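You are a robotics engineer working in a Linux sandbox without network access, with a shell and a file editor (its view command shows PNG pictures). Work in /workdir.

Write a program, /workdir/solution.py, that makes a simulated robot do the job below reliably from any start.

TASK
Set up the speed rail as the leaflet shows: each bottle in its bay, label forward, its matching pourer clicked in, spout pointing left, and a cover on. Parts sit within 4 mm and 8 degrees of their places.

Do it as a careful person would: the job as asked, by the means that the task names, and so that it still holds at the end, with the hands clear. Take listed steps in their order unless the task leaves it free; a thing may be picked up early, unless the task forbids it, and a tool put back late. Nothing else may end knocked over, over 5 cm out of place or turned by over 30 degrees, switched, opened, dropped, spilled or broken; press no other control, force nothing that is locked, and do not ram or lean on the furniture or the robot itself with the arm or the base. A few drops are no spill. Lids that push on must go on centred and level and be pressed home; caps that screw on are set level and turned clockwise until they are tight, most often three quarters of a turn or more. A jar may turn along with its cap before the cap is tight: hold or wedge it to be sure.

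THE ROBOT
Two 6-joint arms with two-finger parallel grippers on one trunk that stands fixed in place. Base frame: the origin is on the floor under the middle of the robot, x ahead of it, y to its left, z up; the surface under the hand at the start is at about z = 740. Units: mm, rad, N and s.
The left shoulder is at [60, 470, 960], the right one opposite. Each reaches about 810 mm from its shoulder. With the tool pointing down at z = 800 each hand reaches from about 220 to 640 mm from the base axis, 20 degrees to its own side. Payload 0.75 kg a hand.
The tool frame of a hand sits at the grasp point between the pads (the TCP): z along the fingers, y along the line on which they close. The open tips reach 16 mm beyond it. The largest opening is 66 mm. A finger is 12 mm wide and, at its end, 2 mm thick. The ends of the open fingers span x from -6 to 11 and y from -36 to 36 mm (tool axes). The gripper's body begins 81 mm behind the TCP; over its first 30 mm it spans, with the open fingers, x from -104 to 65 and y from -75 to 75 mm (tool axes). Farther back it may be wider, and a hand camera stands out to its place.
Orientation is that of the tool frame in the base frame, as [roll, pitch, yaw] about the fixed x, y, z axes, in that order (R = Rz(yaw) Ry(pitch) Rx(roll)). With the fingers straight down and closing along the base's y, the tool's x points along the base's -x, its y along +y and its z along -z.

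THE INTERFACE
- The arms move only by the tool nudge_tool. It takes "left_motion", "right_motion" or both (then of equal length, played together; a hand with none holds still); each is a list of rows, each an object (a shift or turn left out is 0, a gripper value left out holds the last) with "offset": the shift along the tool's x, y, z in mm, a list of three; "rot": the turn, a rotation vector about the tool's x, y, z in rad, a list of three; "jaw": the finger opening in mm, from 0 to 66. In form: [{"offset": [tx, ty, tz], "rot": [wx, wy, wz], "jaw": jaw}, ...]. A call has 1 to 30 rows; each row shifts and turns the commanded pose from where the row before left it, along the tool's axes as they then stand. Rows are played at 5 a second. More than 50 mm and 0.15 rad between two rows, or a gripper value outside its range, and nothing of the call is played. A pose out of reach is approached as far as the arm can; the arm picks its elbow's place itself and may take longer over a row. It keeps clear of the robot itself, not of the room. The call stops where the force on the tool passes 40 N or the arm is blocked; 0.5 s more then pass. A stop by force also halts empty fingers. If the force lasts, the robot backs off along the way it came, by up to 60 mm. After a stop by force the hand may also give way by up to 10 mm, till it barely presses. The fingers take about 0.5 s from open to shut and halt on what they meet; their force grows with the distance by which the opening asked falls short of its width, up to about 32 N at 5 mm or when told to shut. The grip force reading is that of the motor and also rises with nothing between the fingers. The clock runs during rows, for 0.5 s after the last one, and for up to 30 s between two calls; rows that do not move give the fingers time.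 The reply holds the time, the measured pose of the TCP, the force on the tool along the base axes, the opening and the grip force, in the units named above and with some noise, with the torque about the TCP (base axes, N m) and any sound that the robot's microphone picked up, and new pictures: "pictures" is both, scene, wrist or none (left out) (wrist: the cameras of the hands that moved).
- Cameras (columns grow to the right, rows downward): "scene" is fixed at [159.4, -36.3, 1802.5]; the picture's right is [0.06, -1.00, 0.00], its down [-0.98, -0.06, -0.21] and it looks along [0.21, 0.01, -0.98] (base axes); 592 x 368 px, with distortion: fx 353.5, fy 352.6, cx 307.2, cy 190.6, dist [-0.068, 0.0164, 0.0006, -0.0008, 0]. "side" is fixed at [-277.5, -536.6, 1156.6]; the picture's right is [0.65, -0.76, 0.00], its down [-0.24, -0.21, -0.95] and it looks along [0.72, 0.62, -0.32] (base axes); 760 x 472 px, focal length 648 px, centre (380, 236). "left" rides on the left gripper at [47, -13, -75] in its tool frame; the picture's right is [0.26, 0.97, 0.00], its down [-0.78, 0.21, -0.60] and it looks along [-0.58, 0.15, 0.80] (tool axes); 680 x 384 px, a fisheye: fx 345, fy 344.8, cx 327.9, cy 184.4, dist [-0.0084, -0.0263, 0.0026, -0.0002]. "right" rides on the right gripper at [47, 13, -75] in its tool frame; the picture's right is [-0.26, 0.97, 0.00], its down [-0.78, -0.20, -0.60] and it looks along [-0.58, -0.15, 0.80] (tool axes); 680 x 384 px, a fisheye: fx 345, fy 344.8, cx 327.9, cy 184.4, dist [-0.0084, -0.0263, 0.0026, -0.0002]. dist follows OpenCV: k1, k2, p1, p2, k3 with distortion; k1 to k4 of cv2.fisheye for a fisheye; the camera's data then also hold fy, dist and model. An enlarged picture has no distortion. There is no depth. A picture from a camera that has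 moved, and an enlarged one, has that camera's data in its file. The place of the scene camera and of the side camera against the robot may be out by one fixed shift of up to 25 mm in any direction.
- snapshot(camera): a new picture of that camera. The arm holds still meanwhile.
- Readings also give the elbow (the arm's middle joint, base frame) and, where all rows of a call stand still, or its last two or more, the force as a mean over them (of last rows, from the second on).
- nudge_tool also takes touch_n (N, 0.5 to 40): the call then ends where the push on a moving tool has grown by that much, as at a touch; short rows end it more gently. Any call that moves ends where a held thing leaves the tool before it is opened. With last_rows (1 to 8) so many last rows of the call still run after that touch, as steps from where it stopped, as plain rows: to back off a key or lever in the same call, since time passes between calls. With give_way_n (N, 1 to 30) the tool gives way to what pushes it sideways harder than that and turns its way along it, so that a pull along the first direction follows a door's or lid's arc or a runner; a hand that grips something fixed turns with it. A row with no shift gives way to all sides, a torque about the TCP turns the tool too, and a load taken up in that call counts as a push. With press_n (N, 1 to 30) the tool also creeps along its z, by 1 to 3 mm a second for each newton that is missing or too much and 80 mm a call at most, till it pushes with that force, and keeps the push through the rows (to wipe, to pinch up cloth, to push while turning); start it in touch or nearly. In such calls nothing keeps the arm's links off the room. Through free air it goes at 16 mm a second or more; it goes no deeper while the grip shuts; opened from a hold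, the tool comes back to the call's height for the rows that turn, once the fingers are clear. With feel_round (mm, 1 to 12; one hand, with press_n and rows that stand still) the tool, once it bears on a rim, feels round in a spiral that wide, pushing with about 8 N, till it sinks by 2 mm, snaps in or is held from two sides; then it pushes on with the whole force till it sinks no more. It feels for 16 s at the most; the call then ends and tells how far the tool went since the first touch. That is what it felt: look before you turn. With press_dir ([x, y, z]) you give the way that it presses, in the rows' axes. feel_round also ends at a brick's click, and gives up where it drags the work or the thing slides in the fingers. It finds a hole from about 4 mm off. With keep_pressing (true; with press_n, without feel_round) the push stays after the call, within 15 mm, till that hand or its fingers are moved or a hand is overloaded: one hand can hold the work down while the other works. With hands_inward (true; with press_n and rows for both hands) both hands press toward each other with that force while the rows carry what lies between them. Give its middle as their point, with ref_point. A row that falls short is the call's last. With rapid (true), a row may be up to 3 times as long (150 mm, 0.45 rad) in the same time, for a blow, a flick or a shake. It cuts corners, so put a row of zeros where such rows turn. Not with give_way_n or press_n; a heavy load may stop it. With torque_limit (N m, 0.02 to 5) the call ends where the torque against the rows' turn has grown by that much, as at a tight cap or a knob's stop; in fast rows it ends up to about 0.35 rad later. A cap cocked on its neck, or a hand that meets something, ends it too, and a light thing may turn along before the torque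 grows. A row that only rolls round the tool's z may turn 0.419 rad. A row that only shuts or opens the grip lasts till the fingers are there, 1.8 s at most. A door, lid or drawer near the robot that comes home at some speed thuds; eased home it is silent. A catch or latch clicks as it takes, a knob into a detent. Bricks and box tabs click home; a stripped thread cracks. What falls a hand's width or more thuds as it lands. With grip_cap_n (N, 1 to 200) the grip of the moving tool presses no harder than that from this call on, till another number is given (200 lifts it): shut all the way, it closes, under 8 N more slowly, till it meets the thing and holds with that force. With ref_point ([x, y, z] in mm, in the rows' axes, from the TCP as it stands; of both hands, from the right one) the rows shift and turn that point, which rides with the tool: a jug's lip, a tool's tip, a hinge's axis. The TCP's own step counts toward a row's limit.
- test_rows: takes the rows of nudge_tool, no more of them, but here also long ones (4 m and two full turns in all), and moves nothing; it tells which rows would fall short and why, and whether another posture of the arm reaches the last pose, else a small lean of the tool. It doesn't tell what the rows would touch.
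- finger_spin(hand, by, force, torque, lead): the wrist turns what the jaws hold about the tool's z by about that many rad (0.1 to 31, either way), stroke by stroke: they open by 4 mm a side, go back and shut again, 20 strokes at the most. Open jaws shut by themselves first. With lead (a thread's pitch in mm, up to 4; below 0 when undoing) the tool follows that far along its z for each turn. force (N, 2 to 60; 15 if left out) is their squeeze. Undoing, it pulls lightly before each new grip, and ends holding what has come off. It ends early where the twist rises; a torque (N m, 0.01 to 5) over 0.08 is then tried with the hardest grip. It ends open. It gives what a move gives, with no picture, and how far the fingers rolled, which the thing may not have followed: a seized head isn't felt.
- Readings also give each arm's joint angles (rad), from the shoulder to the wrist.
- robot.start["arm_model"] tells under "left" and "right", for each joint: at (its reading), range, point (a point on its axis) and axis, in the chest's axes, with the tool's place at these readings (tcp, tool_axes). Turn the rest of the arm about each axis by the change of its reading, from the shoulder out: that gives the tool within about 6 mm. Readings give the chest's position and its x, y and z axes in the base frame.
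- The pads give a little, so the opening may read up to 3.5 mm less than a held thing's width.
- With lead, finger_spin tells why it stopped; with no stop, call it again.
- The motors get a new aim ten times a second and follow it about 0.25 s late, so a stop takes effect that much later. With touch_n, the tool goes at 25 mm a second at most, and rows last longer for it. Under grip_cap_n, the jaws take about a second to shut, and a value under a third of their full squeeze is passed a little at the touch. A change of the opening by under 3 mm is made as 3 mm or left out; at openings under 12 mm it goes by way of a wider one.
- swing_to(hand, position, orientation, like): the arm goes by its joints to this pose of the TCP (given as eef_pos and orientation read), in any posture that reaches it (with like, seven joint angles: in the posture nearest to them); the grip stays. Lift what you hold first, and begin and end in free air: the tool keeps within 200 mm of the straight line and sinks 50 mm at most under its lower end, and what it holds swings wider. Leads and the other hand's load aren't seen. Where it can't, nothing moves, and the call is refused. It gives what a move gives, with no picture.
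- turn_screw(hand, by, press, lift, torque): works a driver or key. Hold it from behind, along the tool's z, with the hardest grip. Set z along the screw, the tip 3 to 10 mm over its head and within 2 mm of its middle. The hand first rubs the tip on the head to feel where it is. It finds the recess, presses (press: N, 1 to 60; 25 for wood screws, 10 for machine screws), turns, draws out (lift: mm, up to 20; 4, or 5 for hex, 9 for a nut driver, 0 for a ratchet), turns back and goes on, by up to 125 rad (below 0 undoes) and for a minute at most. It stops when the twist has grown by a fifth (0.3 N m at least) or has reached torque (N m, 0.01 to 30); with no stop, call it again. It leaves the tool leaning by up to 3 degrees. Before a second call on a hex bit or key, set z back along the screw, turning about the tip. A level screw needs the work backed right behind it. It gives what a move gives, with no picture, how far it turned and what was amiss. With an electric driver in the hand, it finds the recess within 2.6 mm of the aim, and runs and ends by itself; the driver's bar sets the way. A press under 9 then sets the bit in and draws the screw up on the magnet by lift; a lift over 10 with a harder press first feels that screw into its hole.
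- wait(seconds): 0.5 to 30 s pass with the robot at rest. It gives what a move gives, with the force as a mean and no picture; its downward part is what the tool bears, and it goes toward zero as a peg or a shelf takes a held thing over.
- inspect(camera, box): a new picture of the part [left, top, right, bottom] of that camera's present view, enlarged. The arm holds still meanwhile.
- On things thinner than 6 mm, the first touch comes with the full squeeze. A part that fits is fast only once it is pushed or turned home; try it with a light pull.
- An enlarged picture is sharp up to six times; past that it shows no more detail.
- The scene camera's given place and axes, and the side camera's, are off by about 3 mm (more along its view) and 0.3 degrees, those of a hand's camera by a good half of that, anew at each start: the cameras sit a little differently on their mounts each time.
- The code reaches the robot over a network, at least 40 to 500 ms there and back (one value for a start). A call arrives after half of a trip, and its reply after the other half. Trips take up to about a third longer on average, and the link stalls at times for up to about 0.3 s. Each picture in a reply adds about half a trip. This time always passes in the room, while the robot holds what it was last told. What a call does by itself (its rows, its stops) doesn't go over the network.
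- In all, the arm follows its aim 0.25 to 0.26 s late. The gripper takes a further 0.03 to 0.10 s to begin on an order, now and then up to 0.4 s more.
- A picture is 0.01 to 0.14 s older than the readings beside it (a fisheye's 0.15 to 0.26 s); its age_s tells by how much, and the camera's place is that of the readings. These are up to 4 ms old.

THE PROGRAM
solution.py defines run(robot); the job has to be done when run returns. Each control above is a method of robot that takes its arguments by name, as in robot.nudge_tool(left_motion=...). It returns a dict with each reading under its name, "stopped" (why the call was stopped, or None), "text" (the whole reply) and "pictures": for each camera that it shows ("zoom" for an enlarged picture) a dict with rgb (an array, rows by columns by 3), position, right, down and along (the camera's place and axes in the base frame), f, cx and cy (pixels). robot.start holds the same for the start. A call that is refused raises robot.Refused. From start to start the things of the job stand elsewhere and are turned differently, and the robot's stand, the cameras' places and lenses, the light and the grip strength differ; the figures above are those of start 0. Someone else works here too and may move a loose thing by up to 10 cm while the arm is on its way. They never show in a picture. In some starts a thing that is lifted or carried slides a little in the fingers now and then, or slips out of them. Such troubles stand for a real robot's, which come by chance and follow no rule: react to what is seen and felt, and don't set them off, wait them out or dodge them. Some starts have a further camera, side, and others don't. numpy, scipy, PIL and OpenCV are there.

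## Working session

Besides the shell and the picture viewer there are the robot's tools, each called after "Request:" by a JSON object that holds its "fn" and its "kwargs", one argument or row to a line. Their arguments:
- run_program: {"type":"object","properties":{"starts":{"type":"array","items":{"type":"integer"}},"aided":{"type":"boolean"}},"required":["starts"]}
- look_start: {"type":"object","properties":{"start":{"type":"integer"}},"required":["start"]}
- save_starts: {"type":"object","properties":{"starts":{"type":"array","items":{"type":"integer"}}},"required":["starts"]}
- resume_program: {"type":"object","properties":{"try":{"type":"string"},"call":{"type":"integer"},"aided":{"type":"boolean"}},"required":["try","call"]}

Start 0 reads:
time_s: 0.0
left_eef_pos: [328.9, 128.0, 1008.7]
left_orientation: [3.129, -0.009, 3.138]
left_contact_force: [0.8, -0.4, 0.6]
left_ft_torque: [0.0, 0.01, -0.01]
left_gripper_width: 65.9
left_grasp_force: 0.0
left_joint angles: [0.904, 0.276, 0.0, 1.375, 0.0, 1.506, 0.901]
left_elbow: [146.3, 361.0, 1232.0]
right_eef_pos: [341.4, -87.1, 1019.5]
right_orientation: [-3.128, -0.01, -3.138]
right_contact_force: [-0.1, -1.1, 0.1]
right_ft_torque: [0.01, -0.02, 0.01]
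right_gripper_width: 65.9
right_grasp_force: 0.0
right_joint angles: [0.937, 0.429, 0.0, 1.105, 0.0, 1.625, 0.932]
right_elbow: [166.0, -326.0, 1208.0]
chest position: [0.1, 0.1, 960.0]
chest axes: [[1.0, 0.0, 0.0], [0.0, 1.0, 0.0], [0.0, 0.0, 1.0]]
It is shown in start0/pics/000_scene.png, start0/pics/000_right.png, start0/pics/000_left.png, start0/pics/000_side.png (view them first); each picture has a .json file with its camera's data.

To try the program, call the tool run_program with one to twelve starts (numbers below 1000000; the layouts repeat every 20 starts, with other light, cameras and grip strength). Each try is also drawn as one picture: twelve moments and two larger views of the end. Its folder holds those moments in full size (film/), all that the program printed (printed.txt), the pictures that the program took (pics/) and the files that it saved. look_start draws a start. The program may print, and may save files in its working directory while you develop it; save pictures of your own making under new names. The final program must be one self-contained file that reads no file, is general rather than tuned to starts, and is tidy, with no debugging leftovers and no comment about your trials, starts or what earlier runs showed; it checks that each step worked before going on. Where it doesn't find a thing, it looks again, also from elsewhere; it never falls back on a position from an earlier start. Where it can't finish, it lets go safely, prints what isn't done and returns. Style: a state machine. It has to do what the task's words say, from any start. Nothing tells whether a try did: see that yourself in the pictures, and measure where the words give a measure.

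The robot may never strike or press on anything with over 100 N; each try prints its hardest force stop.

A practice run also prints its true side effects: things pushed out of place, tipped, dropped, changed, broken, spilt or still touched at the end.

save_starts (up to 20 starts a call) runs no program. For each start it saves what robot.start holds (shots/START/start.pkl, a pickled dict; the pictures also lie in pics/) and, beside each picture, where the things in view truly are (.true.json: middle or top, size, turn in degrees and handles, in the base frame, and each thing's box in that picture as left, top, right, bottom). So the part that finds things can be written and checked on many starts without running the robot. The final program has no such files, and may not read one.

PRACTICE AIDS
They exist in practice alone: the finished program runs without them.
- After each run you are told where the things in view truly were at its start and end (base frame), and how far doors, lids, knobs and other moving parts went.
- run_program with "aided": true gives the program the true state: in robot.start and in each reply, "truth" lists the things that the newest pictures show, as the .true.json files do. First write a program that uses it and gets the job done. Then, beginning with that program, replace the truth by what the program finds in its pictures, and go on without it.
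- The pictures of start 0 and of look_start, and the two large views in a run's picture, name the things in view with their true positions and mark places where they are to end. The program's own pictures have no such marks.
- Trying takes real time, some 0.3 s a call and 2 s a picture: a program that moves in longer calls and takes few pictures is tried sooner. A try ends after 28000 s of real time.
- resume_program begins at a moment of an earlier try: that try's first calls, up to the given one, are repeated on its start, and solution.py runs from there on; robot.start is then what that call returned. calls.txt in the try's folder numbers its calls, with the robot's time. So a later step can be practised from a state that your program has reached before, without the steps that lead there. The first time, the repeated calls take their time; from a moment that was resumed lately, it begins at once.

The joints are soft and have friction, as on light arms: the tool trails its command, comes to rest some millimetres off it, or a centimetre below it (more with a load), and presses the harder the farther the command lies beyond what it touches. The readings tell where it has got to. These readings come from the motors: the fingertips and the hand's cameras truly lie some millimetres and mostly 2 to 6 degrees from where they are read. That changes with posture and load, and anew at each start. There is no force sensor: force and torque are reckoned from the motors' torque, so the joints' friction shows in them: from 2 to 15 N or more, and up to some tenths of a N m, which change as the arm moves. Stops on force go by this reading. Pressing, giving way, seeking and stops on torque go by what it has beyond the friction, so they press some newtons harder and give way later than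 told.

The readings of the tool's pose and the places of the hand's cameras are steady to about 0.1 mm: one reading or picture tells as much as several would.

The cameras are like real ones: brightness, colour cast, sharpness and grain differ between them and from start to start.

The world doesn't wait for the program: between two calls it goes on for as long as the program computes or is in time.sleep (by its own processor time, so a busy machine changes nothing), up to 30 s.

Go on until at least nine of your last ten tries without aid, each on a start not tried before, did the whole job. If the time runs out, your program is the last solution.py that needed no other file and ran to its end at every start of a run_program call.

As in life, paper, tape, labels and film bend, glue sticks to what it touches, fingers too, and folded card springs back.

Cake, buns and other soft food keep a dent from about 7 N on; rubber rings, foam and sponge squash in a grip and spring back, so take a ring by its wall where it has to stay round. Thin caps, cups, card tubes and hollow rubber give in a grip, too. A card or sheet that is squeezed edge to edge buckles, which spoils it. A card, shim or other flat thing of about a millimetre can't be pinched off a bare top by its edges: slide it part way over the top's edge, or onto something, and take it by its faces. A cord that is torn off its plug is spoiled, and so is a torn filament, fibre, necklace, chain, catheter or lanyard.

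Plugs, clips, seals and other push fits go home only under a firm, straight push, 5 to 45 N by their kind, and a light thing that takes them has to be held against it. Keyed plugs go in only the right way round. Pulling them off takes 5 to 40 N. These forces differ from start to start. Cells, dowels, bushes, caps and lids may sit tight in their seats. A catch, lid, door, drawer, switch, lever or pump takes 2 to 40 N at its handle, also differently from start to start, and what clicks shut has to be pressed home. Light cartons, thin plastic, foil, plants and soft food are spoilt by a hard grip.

```bash
cd /workdir; ls -laR . | head -50; cat start0/pics/*.json; nproc; free -g; python3 -c "import cv2, scipy, numpy; print(cv2.__version__, scipy.__version__, numpy.__version__)"; python3 --version
```

```text
.:
total 16
drwxr-xr-x  4 agent agent 4096 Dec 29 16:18 .
drwxr-xr-x 22 root  root  4096 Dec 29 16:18 ..
drwxr-xr-x  2 agent agent 4096 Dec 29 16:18 pics
drwxr-xr-x  3 agent agent 4096 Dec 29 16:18 start0

./pics:
total 8
drwxr-xr-x 2 agent agent 4096 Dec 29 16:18 .
drwxr-xr-x 4 agent agent 4096 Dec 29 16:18 ..

./start0:
total 12
drwxr-xr-x 3 agent agent 4096 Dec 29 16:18 .
drwxr-xr-x 4 agent agent 4096 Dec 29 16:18 ..
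drwxr-xr-x 2 agent agent 4096 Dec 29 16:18 pics

./start0/pics:
total 1636
drwxr-xr-x 2 agent agent   4096 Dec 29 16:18 .
drwxr-xr-x 3 agent agent   4096 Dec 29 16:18 ..
-rw-r--r-- 1 agent agent    273 Jan  1  1970 000_left.json
-rw-r--r-- 1 agent agent 369182 Jan  1  1970 000_left.png
-rw-r--r-- 1 agent agent    275 Jan  1  1970 000_right.json
-rw-r--r-- 1 agent agent 342981 Jan  1  1970 000_right.png
-rw-r--r-- 1 agent agent    274 Jan  1  1970 000_scene.json
-rw-r--r-- 1 agent agent 341226 Jan  1  1970 000_scene.png
-rw-r--r-- 1 agent agent    197 Jan  1  1970 000_side.json
-rw-r--r-- 1 agent agent 588482 Jan  1  1970 000_side.png
{"position": [282.2, 114.8, 1084.0], "right": [-0.2515, 0.9678, 0.0142], "down": [0.7818, 0.1944, 0.5925], "along": [0.5707, 0.1601, -0.8054], "f": 345.0, "cx": 327.9, "cy": 184.4, "fy": 344.8, "dist": [-0.0084, -0.0263, 0.0026, -0.0002], "model": "fisheye", "age_s": 0.22}{"position": [294.3, -73.4, 1094.7], "right": [0.2533, 0.9673, -0.0168], "down": [0.7824, -0.1946, 0.5916], "along": [0.5688, -0.163, -0.8061], "f": 345.0, "cx": 327.9, "cy": 184.4, "fy": 344.8, "dist": [-0.0084, -0.0263, 0.0026, -0.0002], "model": "fisheye", "age_s": 0.229}{"position": [159.4, -36.3, 1802.5], "right": [0.0571, -0.9984, 0.0], "down": [-0.9755, -0.0558, -0.2127], "along": [0.2124, 0.0122, -0.9771], "f": 353.5, "cx": 307.2, "cy": 190.6, "fy": 352.6, "dist": [-0.068, 0.0164, 0.0006, -0.0008, 0], "model": "radial", "age_s": 0.067}{"position": [-277.5, -536.6, 1156.6], "right": [0.6503, -0.7597, 0.0], "down": [-0.2422, -0.2073, -0.9478], "along": [0.7201, 0.6163, -0.3189], "f": 648.4, "cx": 380.0, "cy": 236.0, "age_s": 0.05}2
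               total        used        free      shared  buff/cache   available
Mem:               3           0           3           0           0           3
Swap:              0           0           0
4.12.0 1.16.1 2.3.5
Python 3.13.15
```

View /workdir/start0/pics/000_scene.png

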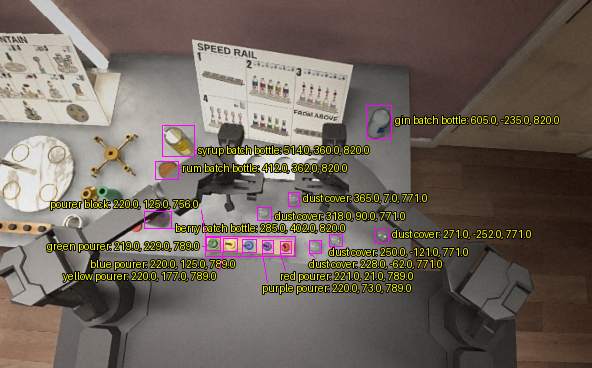

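View /workdir/start0/pics/000_right.png

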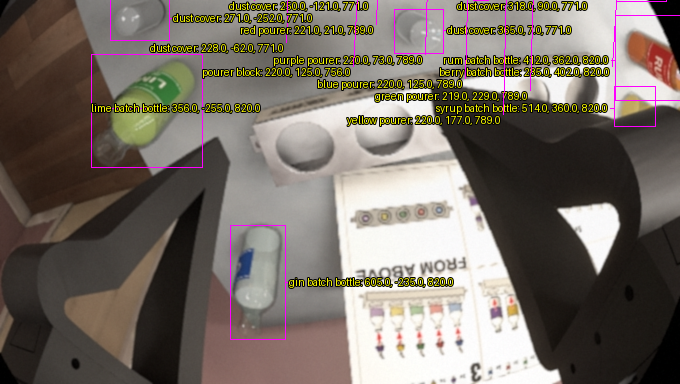

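View /workdir/start0/pics/000_left.png

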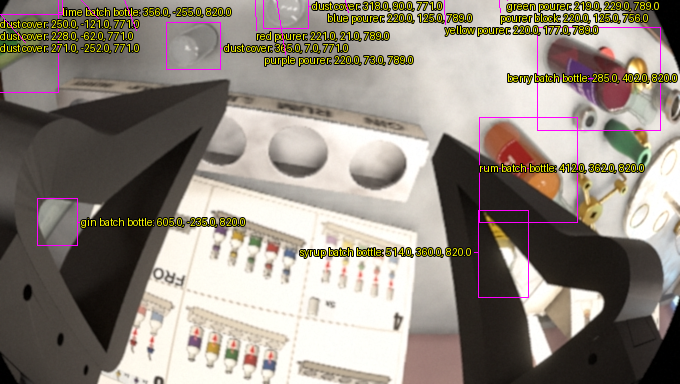

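View /workdir/start0/pics/000_side.png

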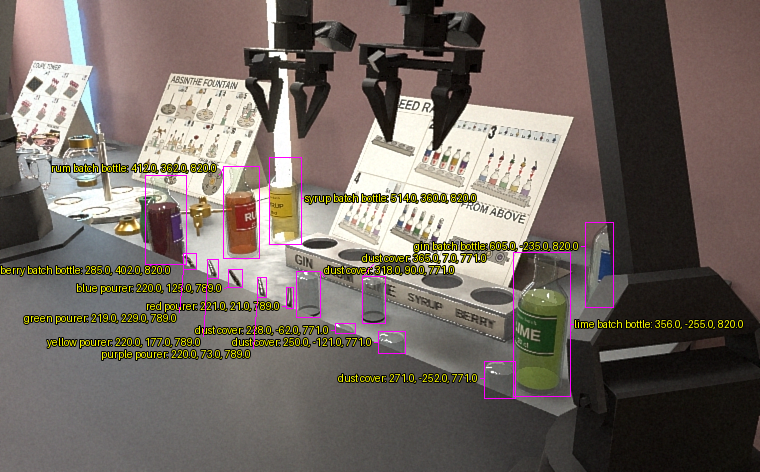

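Request:
{"fn": "save_starts", "kwargs": {
  "starts": [0,1,2,3,4,5,6,7,8,9,10,11,12,13,14,15,16,17,18,19]
}}

```text
shots/0: start.pkl, pics/000_scene.true.json, pics/000_right.true.json, pics/000_left.true.json, pics/000_side.true.json
shots/1: start.pkl, pics/000_scene.true.json, pics/000_right.true.json, pics/000_left.true.json, pics/000_side.true.json
shots/2: start.pkl, pics/000_scene.true.json, pics/000_right.true.json, pics/000_left.true.json, pics/000_side.true.json
shots/3: start.pkl, pics/000_scene.true.json, pics/000_right.true.json, pics/000_left.true.json, pics/000_side.true.json
shots/4: start.pkl, pics/000_scene.true.json, pics/000_right.true.json, pics/000_left.true.json, pics/000_side.true.json
shots/5: start.pkl, pics/000_scene.true.json, pics/000_right.true.json, pics/000_left.true.json, pics/000_side.true.json
shots/6: start.pkl, pics/000_scene.true.json, pics/000_right.true.json, pics/000_left.true.json, pics/000_side.true.json
shots/7: start.pkl, pics/000_scene.true.json, pics/000_right.true.json, pics/000_left.true.json, pics/000_side.true.json
shots/8: start.pkl, pics/000_scene.true.json, pics/000_right.true.json, pics/000_left.true.json, pics/000_side.true.json
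shots/9: start.pkl, pics/000_scene.true.json, pics/000_right.true.json, pics/000_left.true.json, pics/000_side.true.json
shots/10: start.pkl, pics/000_scene.true.json, pics/000_right.true.json, pics/000_left.true.json, pics/000_side.true.json
shots/11: start.pkl, pics/000_scene.true.json, pics/000_right.true.json, pics/000_left.true.json, pics/000_side.true.json
shots/12: start.pkl, pics/000_scene.true.json, pics/000_right.true.json, pics/000_left.true.json, pics/000_side.true.json
shots/13: start.pkl, pics/000_scene.true.json, pics/000_right.true.json, pics/000_left.true.json, pics/000_side.true.json
shots/14: start.pkl, pics/000_scene.true.json, pics/000_right.true.json, pics/000_left.true.json, pics/000_side.true.json
shots/15: start.pkl, pics/000_scene.true.json, pics/000_right.true.json, pics/000_left.true.json, pics/000_side.true.json
shots/16: start.pkl, pics/000_scene.true.json, pics/000_right.true.json, pics/000_left.true.json, pics/000_side.true.json
shots/17: start.pkl, pics/000_scene.true.json, pics/000_right.true.json, pics/000_left.true.json, pics/000_side.true.json
shots/18: start.pkl, pics/000_scene.true.json, pics/000_right.true.json, pics/000_left.true.json, pics/000_side.true.json
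shots/19: start.pkl, pics/000_scene.true.json, pics/000_right.true.json, pics/000_left.true.json, pics/000_side.true.json
```

```bash
cd /workdir; ls shots/0 shots/0/pics; python3 -c "
import json
d=json.load(open('shots/0/pics/000_scene.true.json'))
print(json.dumps(d)[:6000])
import pickle
s=pickle.load(open('shots/0/start.pkl','rb'))
for k,v in s.items():
    if k=='pictures': 
        for c,p in v.items(): print(c,{a:(b if a!='rgb' else b.shape) for a,b in p.items()})
    else: print(k,':',v)
"
```

```text
shots/0:
pics
start.pkl

shots/0/pics:
000_left.json
000_left.png
000_left.true.json
000_right.json
000_right.png
000_right.true.json
000_scene.json
000_scene.png
000_scene.true.json
000_side.json
000_side.png
000_side.true.json
{"time_s": 0.0, "things": [{"name": "gin batch bottle", "centre": [605.0, -235.0, 820.0], "size": [56.0, 56.0, 160.0], "yaw": -22.0, "tilt": 0, "foot_top_z": [740.0, 900.0], "box": [366, 105, 391, 139]}, {"name": "dust cover", "centre": [318.0, 90.0, 771.0], "size": [33.0, 33.0, 62.0], "yaw": 146.0, "tilt": 0, "foot_top_z": [740.0, 802.0], "box": [257, 207, 271, 220]}, {"name": "rum batch bottle", "centre": [412.0, 362.0, 820.0], "size": [56.0, 56.0, 160.0], "yaw": 23.0, "tilt": 0, "foot_top_z": [740.0, 900.0], "box": [155, 161, 178, 179]}, {"name": "dust cover", "centre": [365.0, 7.0, 771.0], "size": [33.0, 33.0, 62.0], "yaw": 121.0, "tilt": 0, "foot_top_z": [740.0, 802.0], "box": [288, 192, 299, 206]}, {"name": "lime batch bottle", "centre": [356.0, -255.0, 820.0], "size": [56.0, 56.0, 160.0], "yaw": -109.0, "tilt": 0, "foot_top_z": [740.0, 900.0]}, {"name": "dust cover", "centre": [250.0, -121.0, 771.0], "size": [33.0, 33.0, 62.0], "yaw": 132.0, "tilt": 0, "foot_top_z": [740.0, 802.0], "box": [329, 234, 342, 246]}, {"name": "syrup batch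 bottle", "centre": [514.0, 360.0, 820.0], "size": [56.0, 56.0, 160.0], "yaw": -89.0, "tilt": 0, "foot_top_z": [740.0, 900.0], "box": [162, 125, 194, 156]}, {"name": "dust cover", "centre": [228.0, -62.0, 771.0], "size": [33.0, 33.0, 62.0], "yaw": -92.0, "tilt": 0, "foot_top_z": [740.0, 802.0], "box": [309, 240, 321, 253]}, {"name": "berry batch bottle", "centre": [285.0, 402.0, 820.0], "size": [56.0, 56.0, 160.0], "yaw": 71.0, "tilt": 0, "foot_top_z": [740.0, 900.0], "box": [144, 211, 171, 228]}, {"name": "dust cover", "centre": [271.0, -252.0, 771.0], "size": [33.0, 33.0, 62.0], "yaw": -16.0, "tilt": 0, "foot_top_z": [740.0, 802.0], "box": [374, 229, 388, 242]}, {"name": "blue pourer", "centre": [220.0, 125.0, 789.0], "size": [34.0, 34.0, 81.0], "yaw": -60.0, "tilt": 0, "foot_top_z": [748.0, 829.0], "box": [242, 239, 256, 252]}, {"name": "red pourer", "centre": [221.0, 21.0, 789.0], "size": [34.0, 34.0, 81.0], "yaw": -140.0, "tilt": 0, "foot_top_z": [748.0, 829.0], "box": [280, 241, 291, 253]}, {"name": "green pourer", "centre": [219.0, 229.0, 789.0], "size": [34.0, 34.0, 81.0], "yaw": -15.0, "tilt": 0, "foot_top_z": [748.0, 829.0], "box": [206, 237, 220, 250]}, {"name": "yellow pourer", "centre": [220.0, 177.0, 789.0], "size": [34.0, 34.0, 81.0], "yaw": -90.0, "tilt": 0, "foot_top_z": [748.0, 829.0], "box": [223, 238, 237, 251]}, {"name": "purple pourer", "centre": [220.0, 73.0, 789.0], "size": [34.0, 34.0, 81.0], "yaw": -110.0, "tilt": 0, "foot_top_z": [748.0, 829.0], "box": [262, 240, 273, 253]}, {"name": "pourer block", "centre": [220.0, 125.0, 756.0], "size": [256.0, 44.0, 32.0], "yaw": -90.0, "tilt": 0, "foot_top_z": [740.0, 772.0], "box": [205, 236, 295, 256]}]}
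stopped : None
text : time_s: 0.0
left_eef_pos: [328.9, 128.0, 1008.7]
left_orientation: [3.129, -0.009, 3.138]
left_contact_force: [0.8, -0.4, 0.6]
left_ft_torque: [0.0, 0.01, -0.01]
left_gripper_width: 65.9
left_grasp_force: 0.0
left_joint angles: [0.904, 0.276, 0.0, 1.375, 0.0, 1.506, 0.901]
left_elbow: [146.3, 361.0, 1232.0]
right_eef_pos: [341.4, -87.1, 1019.5]
right_orientation: [-3.128, -0.01, -3.138]
right_contact_force: [-0.1, -1.1, 0.1]
right_ft_torque: [0.01, -0.02, 0.01]
right_gripper_width: 65.9
right_grasp_force: 0.0
right_joint angles: [0.937, 0.429, 0.0, 1.105, 0.0, 1.625, 0.932]
right_elbow: [166.0, -326.0, 1208.0]
chest position: [0.1, 0.1, 960.0]
chest axes: [[1.0, 0.0, 0.0], [0.0, 1.0, 0.0], [0.0, 0.0, 1.0]]
time_s : 0.0
left_eef_pos : [328.9, 128.0, 1008.7]
left_orientation : [3.129, -0.009, 3.138]
left_contact_force : [0.8, -0.4, 0.6]
left_ft_torque : [0.0, 0.01, -0.01]
left_gripper_width : 65.9
left_grasp_force : 0.0
left_joint angles : [0.904, 0.276, 0.0, 1.375, 0.0, 1.506, 0.901]
left_elbow : [146.3, 361.0, 1232.0]
right_eef_pos : [341.4, -87.1, 1019.5]
right_orientation : [-3.128, -0.01, -3.138]
right_contact_force : [-0.1, -1.1, 0.1]
right_ft_torque : [0.01, -0.02, 0.01]
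right_gripper_width : 65.9
right_grasp_force : 0.0
right_joint angles : [0.937, 0.429, 0.0, 1.105, 0.0, 1.625, 0.932]
right_elbow : [166.0, -326.0, 1208.0]
chest position : [0.1, 0.1, 960.0]
chest axes : [[1.0, 0.0, 0.0], [0.0, 1.0, 0.0], [0.0, 0.0, 1.0]]
scene {'position': array([ 159.4,  -36.3, 1802.5]), 'right': array([ 0.0571, -0.9984,  0.    ]), 'down': array([-0.9755, -0.0558, -0.2127]), 'along': array([ 0.2124,  0.0122, -0.9771]), 'f': 353.5, 'cx': 307.2, 'cy': 190.6, 'fy': 352.6, 'dist': array([-0.068 ,  0.0164,  0.0006, -0.0008,  0.    ]), 'model': 'radial', 'age_s': 0.067, 'rgb': (368, 592, 3)}
right {'position': array([ 294.3,  -73.4, 1094.7]), 'right': array([ 0.2533,  0.9673, -0.0168]), 'down': array([ 0.7824, -0.1946,  0.5916]), 'along': array([ 0.5688, -0.163 , -0.8061]), 'f': 345.0, 'cx': 327.9, 'cy': 184.4, 'fy': 344.8, 'dist': array([-0.0084, -0.0263,  0.0026, -0.0002]), 'model': 'fisheye', 'age_s': 0.229, 'rgb': (384, 680, 3)}
left {'position': array([ 282.2,  114.8, 1084. ]), 'right': array([-0.2515,  0.9678,  0.0142]), 'down': array([0.7818, 0.1944, 0.5925]), 'along': array([ 0.5707,  0.1601, -0.8054]), 'f': 345.0, 'cx': 327.9, 'cy': 184.4, 'fy': 344.8, 'dist': array([-0.0084, -0.0263,  0.0026, -0.0002]), 'model': 'fisheye', 'age_s': 0.22, 'rgb': (384, 680, 3)}
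side {'position': array([-277.5, -536.6, 1156.6]), 'right': array([ 0.6503, -0.7597,  0.    ]), 'down': array([-0.2422, -0.2073, -0.9478]), 'along': array([ 0.7201,  0.6163, -0.3189]), 'f': 648.4, 'cx': 380.0, 'cy': 236.0, 'age_s': 0.05, 'rgb': (472, 760, 3)}
arm_model : {'left': {'at': [0.9046, 0.27629, 0.0, 1.3748, -0.00087, 1.50639, 0.90076], 'range': [[-3.05433, 3.05433], [-1.81514, 1.22173], [0.0, 0.0], [0.03491, 3.10669], [-3.05433, 3.05433], [-1.8326, 2.19911], [-3.05433, 3.05433]], 'point': [[60.0, 470.0, -48.0], [60.0, 470.0, 0.0], [60.0, 470.0, 0.0], [146.0, 360.6, 272.4], [269.2, 203.9, 256.3], [330.8, 125.5, 248.3], [329.8, 126.9, 143.6]], 'axis': [[0.0, 0.0, -1.0], [0.7862, 0.618, 0.0], [0.0, 0.0, 0.0], [0.7862, 0.618, 0.0], [-0.616, 0.7836, 0.0802], [0.7862, 0.618, 0.0008], [0.0091, -0.0129, 0.9999]], 'slides': [False, False, False, False, False, False, False], 'tcp': [329.1, 128.1, 48.6], 'tool_axes': [[-1.0, 0.003, 0.0083], [0.0031, 0.9999, 0.0129], [-0.0083, 0.0129, -0.9999]]}, 'right': {'at': [0.93724, 0.42935, 0.0, 1.10444, 0.0, 1.6256, 0.93218], 'range': [[-3.05433, 3.05433], [-1.81514, 1.22173], [0.0, 0.0], [0.03491, 3.10669], [-3.05433, 3.05433], [-1.8326, 2.19911], [-3.05433, 3.05433]], 'point': [[60.0, -470.0, -48.1], [60.0, -470.0, 0.0], [60.0, -470.0, 0.0], [166.0, -325.7, 248.0], [284.3, -164.6, 255.4], [343.4, -84.1, 259.1], [342.3, -85.6, 154.4]], 'axis': [[0.0, 0.0, 1.0], [-0.8059, 0.592, 0.0], [0.0, 0.0, 0.0], [-0.8059, 0.592, 0.0], [0.5916, 0.8054, 0.037], [-0.8059, 0.592, 0.0], [-0.0105, -0.0144, -0.9998]], 'slides': [False, False, False, False, False, False, False], 'tcp': [341.4, -87.0, 59.4], 'tool_axes': [[-0.9999, -0.0043, 0.0098], [-0.0044, 0.9999, -0.0144], [-0.0097, -0.0144, -0.9998]]}}
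```

```bash
cd /workdir; mkdir -p dev; cat > dev/v.py <<'E'
import sys, cv2, numpy as np
# usage: v.py out scale files...
def sheet(out, files, scale=1, cols=2, crop=None):
    ims=[]
    for f in files:
        im=cv2.imread(f)
        if crop: im=im[crop[1]:crop[3],crop[0]:crop[2]]
        im=cv2.resize(im,None,fx=scale,fy=scale,interpolation=cv2.INTER_CUBIC if scale>1 else cv2.INTER_AREA)
        cv2.putText(im,f[-28:],(3,12),cv2.FONT_HERSHEY_SIMPLEX,0.4,(0,255,255),1)
        ims.append(im)
    h=max(i.shape[0] for i in ims); w=max(i.shape[1] for i in ims)
    rows=(len(ims)+cols-1)//cols
    S=np.zeros((rows*h,cols*w,3),np.uint8)
    for k,i in enumerate(ims):
        S[k//cols*h:k//cols*h+i.shape[0],k%cols*w:k%cols*w+i.shape[1]]=i
    cv2.imwrite(out,S)
if __name__=='__main__':
    import argparse
    a=argparse.ArgumentParser(); a.add_argument('out'); a.add_argument('files',nargs='+'); a.add_argument('-s',type=float,default=1); a.add_argument('-c',type=int,default=2); a.add_argument('--crop',default=None)
    a=a.parse_args()
    sheet(a.out,a.files,a.s,a.c,[int(x) for x in a.crop.split(',')] if a.crop else None)
E
python3 dev/v.py dev/a.png shots/0/pics/000_side.png -s 2.5 -c 1 --crop 130,70,640,420
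python3 dev/v.py dev/b.png shots/{0,1,2,3,4,5}/pics/000_scene.png -s 1.5 -c 2
python3 - <<'E'
import json,glob
for s in range(20):
    T={}
    for c in ['scene','left','right','side']:
        for t in json.load(open(f'shots/{s}/pics/000_{c}.true.json'))['things']:
            T[(t['name'],tuple(t['centre']))]=t
    print(s,'; '.join(f"{k[0].replace(' batch bottle','').replace('dust cover','c').replace(' pourer','P')} {int(k[1][0])},{int(k[1][1])},{int(k[1][2])}@{int(t['yaw'])}" for k,t in sorted(T.items())))
E
```

```text
0 berry 285,402,820@71; blueP 220,125,789@-60; c 228,-62,771@-92; c 250,-121,771@132; c 271,-252,771@-16; c 318,90,771@146; c 365,7,771@121; gin 605,-235,820@-22; greenP 219,229,789@-15; lime 356,-255,820@-109; pourer block 220,125,756@-90; purpleP 220,73,789@-110; redP 221,21,789@-140; rum 412,362,820@23; syrup 514,360,820@-89; yellowP 220,177,789@-90
1 berry 353,274,820@-87; blueP 363,49,789@-56; c 327,-370,771@99; c 332,-275,771@-118; c 353,-200,771@64; c 363,-128,771@88; c 428,-209,771@43; gin 627,-343,820@-172; greenP 356,153,789@-11; lime 487,-353,820@13; pourer block 363,49,756@-86; purpleP 366,-3,789@-106; redP 370,-55,789@-136; rum 464,191,820@-130; syrup 530,320,820@-62; yellowP 359,101,789@-86
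2 berry 356,335,820@-41; blueP 286,127,789@-55; c 268,-136,771@113; c 350,-103,771@94; c 352,-208,771@137; c 403,-109,771@-84; c 415,-173,771@108; gin 435,-251,820@-26; greenP 276,231,789@-10; lime 406,-344,820@59; pourer block 286,127,756@-85; purpleP 290,76,789@-105; redP 295,24,789@-135; rum 581,262,820@95; syrup 534,371,820@-142; yellowP 281,179,789@-85
3 berry 357,500,820@-55; blueP 236,238,789@-61; c 228,-120,771@100; c 237,-195,771@67; c 327,191,771@56; c 365,-177,771@65; c 366,-89,771@-130; gin 587,-181,820@8; greenP 238,342,789@-16; lime 442,-144,820@62; pourer block 236,238,756@-91; purpleP 235,186,789@-111; redP 234,134,789@-141; rum 372,402,820@91; syrup 484,424,820@-34; yellowP 237,290,789@-91
4 berry 365,423,820@14; blueP 351,197,789@-55; c 309,5,771@89; c 397,-52,771@-167; c 400,-116,771@117; c 436,47,771@86; c 490,-171,771@99; gin 610,-226,820@-145; greenP 341,300,789@-10; lime 445,-242,820@157; pourer block 351,197,756@-85; purpleP 356,145,789@-105; redP 360,93,789@-135; rum 461,434,820@100; syrup 622,440,820@167; yellowP 346,249,789@-85
5 berry 276,344,820@103; blueP 392,9,789@-66; c 266,21,771@95; c 278,-60,771@-104; c 306,-173,771@62; c 395,-251,771@89; c 400,-347,771@18; gin 596,-290,820@33; greenP 403,113,789@-21; lime 481,-308,820@155; pourer block 392,9,756@-96; purpleP 387,-42,789@-116; redP 382,-94,789@-146; rum 475,316,820@130; syrup 635,265,820@-121; yellowP 398,61,789@-96
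6 berry 293,397,820@-67; blueP 315,160,789@-66; c 231,-40,771@-179; c 308,-161,771@75; c 349,-293,771@-147; c 367,-56,771@-147; c 376,-135,771@86; gin 614,-290,820@135; greenP 325,264,789@-21; lime 482,-279,820@-36; pourer block 315,160,756@-96; purpleP 310,109,789@-116; redP 305,57,789@-146; rum 374,339,820@89; syrup 576,372,820@2; yellowP 320,212,789@-96
7 berry 314,409,820@-48; blueP 239,183,789@-64; c 286,-205,771@-150; c 297,-123,771@49; c 309,-43,771@176; c 323,98,771@69; c 373,17,771@102; gin 644,-185,820@-144; greenP 247,287,789@-19; lime 512,-210,820@-163; pourer block 239,183,756@-94; purpleP 235,131,789@-114; redP 231,79,789@-144; rum 350,307,820@-104; syrup 608,392,820@96; yellowP 243,235,789@-94
8 berry 294,334,820@106; blueP 290,82,789@-45; c 231,-213,771@85; c 262,-290,771@-131; c 262,-121,771@110; c 324,-136,771@-41; c 395,-281,771@146; gin 569,-274,820@94; greenP 264,183,789@0; lime 469,-298,820@164; pourer block 290,82,756@-75; purpleP 303,32,789@-95; redP 316,-19,789@-125; rum 382,271,820@-13; syrup 517,287,820@-140; yellowP 277,133,789@-75
9 berry 316,394,820@128; blueP 322,130,789@-37; c 266,-62,771@57; c 317,-222,771@69; c 323,-64,771@88; c 388,-77,771@16; c 391,-261,771@118; gin 608,-285,820@-75; greenP 282,226,789@8; lime 483,-247,820@-2; pourer block 322,130,756@-67; purpleP 342,82,789@-87; redP 362,34,789@-117; rum 411,319,820@-154; syrup 704,420,820@-99; yellowP 302,178,789@-67
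10 berry 257,347,820@90; blueP 325,162,789@-69; c 231,-190,771@117; c 233,-104,771@87; c 237,6,771@98; c 311,-118,771@55; c 354,-272,771@107; gin 518,-294,820@-173; greenP 341,265,789@-24; lime 419,-281,820@92; pourer block 325,162,756@-99; purpleP 318,111,789@-119; redP 310,59,789@-149; rum 376,370,820@-54; syrup 483,341,820@6; yellowP 333,214,789@-99
11 berry 294,412,820@-24; blueP 290,210,789@-51; c 257,-138,771@80; c 278,-57,771@84; c 345,-242,771@92; c 406,-76,771@-177; c 413,56,771@40; gin 541,-219,820@121; greenP 274,313,789@-6; lime 415,-175,820@-109; pourer block 290,210,756@-81; purpleP 299,159,789@-101; redP 307,107,789@-131; rum 416,346,820@11; syrup 648,387,820@177; yellowP 282,261,789@-81
12 berry 268,272,820@-7; blueP 231,-10,789@-58; c 228,-197,771@103; c 289,-220,771@169; c 324,-130,771@-123; c 327,-63,771@-143; c 366,-275,771@109; gin 504,-364,820@-110; greenP 227,94,789@-13; lime 414,-372,820@149; pourer block 231,-10,756@-88; purpleP 233,-62,789@-108; redP 235,-114,789@-138; rum 357,214,820@128; syrup 450,238,820@116; yellowP 229,42,789@-88
13 berry 404,393,820@-62; blueP 393,205,789@-77; c 347,-213,771@121; c 353,-19,771@54; c 357,-146,771@73; c 459,18,771@119; c 464,-144,771@80; gin 558,-228,820@43; greenP 424,305,789@-32; lime 434,-228,820@16; pourer block 393,205,756@-107; purpleP 378,156,789@-127; redP 363,106,789@-157; rum 496,387,820@159; syrup 529,489,820@17; yellowP 408,255,789@-107
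14 berry 314,338,820@133; blueP 356,85,789@-84; c 317,-85,771@103; c 322,-317,771@23; c 325,-142,771@96; c 389,-213,771@21; c 394,-149,771@81; gin 466,-255,820@169; greenP 398,180,789@-39; lime 436,-336,820@-3; pourer block 356,85,756@-114; purpleP 334,38,789@-134; redP 313,-9,789@-164; rum 453,305,820@128; syrup 595,249,820@-97; yellowP 377,133,789@-114
15 berry 297,287,820@-54; blueP 292,82,789@-55; c 279,-188,771@34; c 315,-331,771@-45; c 366,-51,771@127; c 410,-232,771@66; c 421,-159,771@-74; gin 600,-284,820@-87; greenP 283,186,789@-10; lime 398,-317,820@37; pourer block 292,82,756@-85; purpleP 296,30,789@-105; redP 300,-22,789@-135; rum 415,303,820@25; syrup 587,303,820@136; yellowP 288,134,789@-85
16 berry 378,255,820@-90; blueP 328,47,789@-56; c 347,-124,771@90; c 349,-244,771@-66; c 413,-313,771@102; c 445,-34,771@114; c 455,-202,771@111; gin 675,-374,820@87; greenP 321,151,789@-11; lime 498,-331,820@134; pourer block 328,47,756@-86; purpleP 331,-5,789@-106; redP 335,-56,789@-136; rum 450,158,820@-165; syrup 547,281,820@-177; yellowP 324,99,789@-86
17 berry 282,335,820@162; blueP 293,137,789@-51; c 260,-342,771@108; c 271,-177,771@114; c 291,-252,771@110; c 418,-238,771@71; c 428,51,771@75; gin 573,-345,820@-89; greenP 277,240,789@-6; lime 428,-334,820@33; pourer block 293,137,756@-81; purpleP 301,85,789@-101; redP 309,34,789@-131; rum 418,265,820@28; syrup 562,371,820@-145; yellowP 285,188,789@-81
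18 berry 428,282,820@17; blueP 316,35,789@-63; c 342,-196,771@164; c 372,-298,771@-149; c 432,-180,771@96; c 436,-102,771@169; c 467,-6,771@110; gin 599,-320,820@63; greenP 321,139,789@-18; lime 445,-351,820@-75; pourer block 316,35,756@-93; purpleP 314,-17,789@-113; redP 311,-69,789@-143; rum 461,107,820@-106; syrup 528,291,820@-149; yellowP 318,87,789@-93
19 berry 326,483,820@134; blueP 368,241,789@-85; c 274,34,771@94; c 308,-199,771@60; c 308,-49,771@75; c 379,49,771@-161; c 383,-68,771@-30; gin 577,-186,820@174; greenP 412,335,789@-40; lime 387,-148,820@-135; pourer block 368,241,756@-115; purpleP 346,194,789@-135; redP 324,147,789@-165; rum 463,425,820@104; syrup 518,541,820@58; yellowP 390,288,789@-115
```

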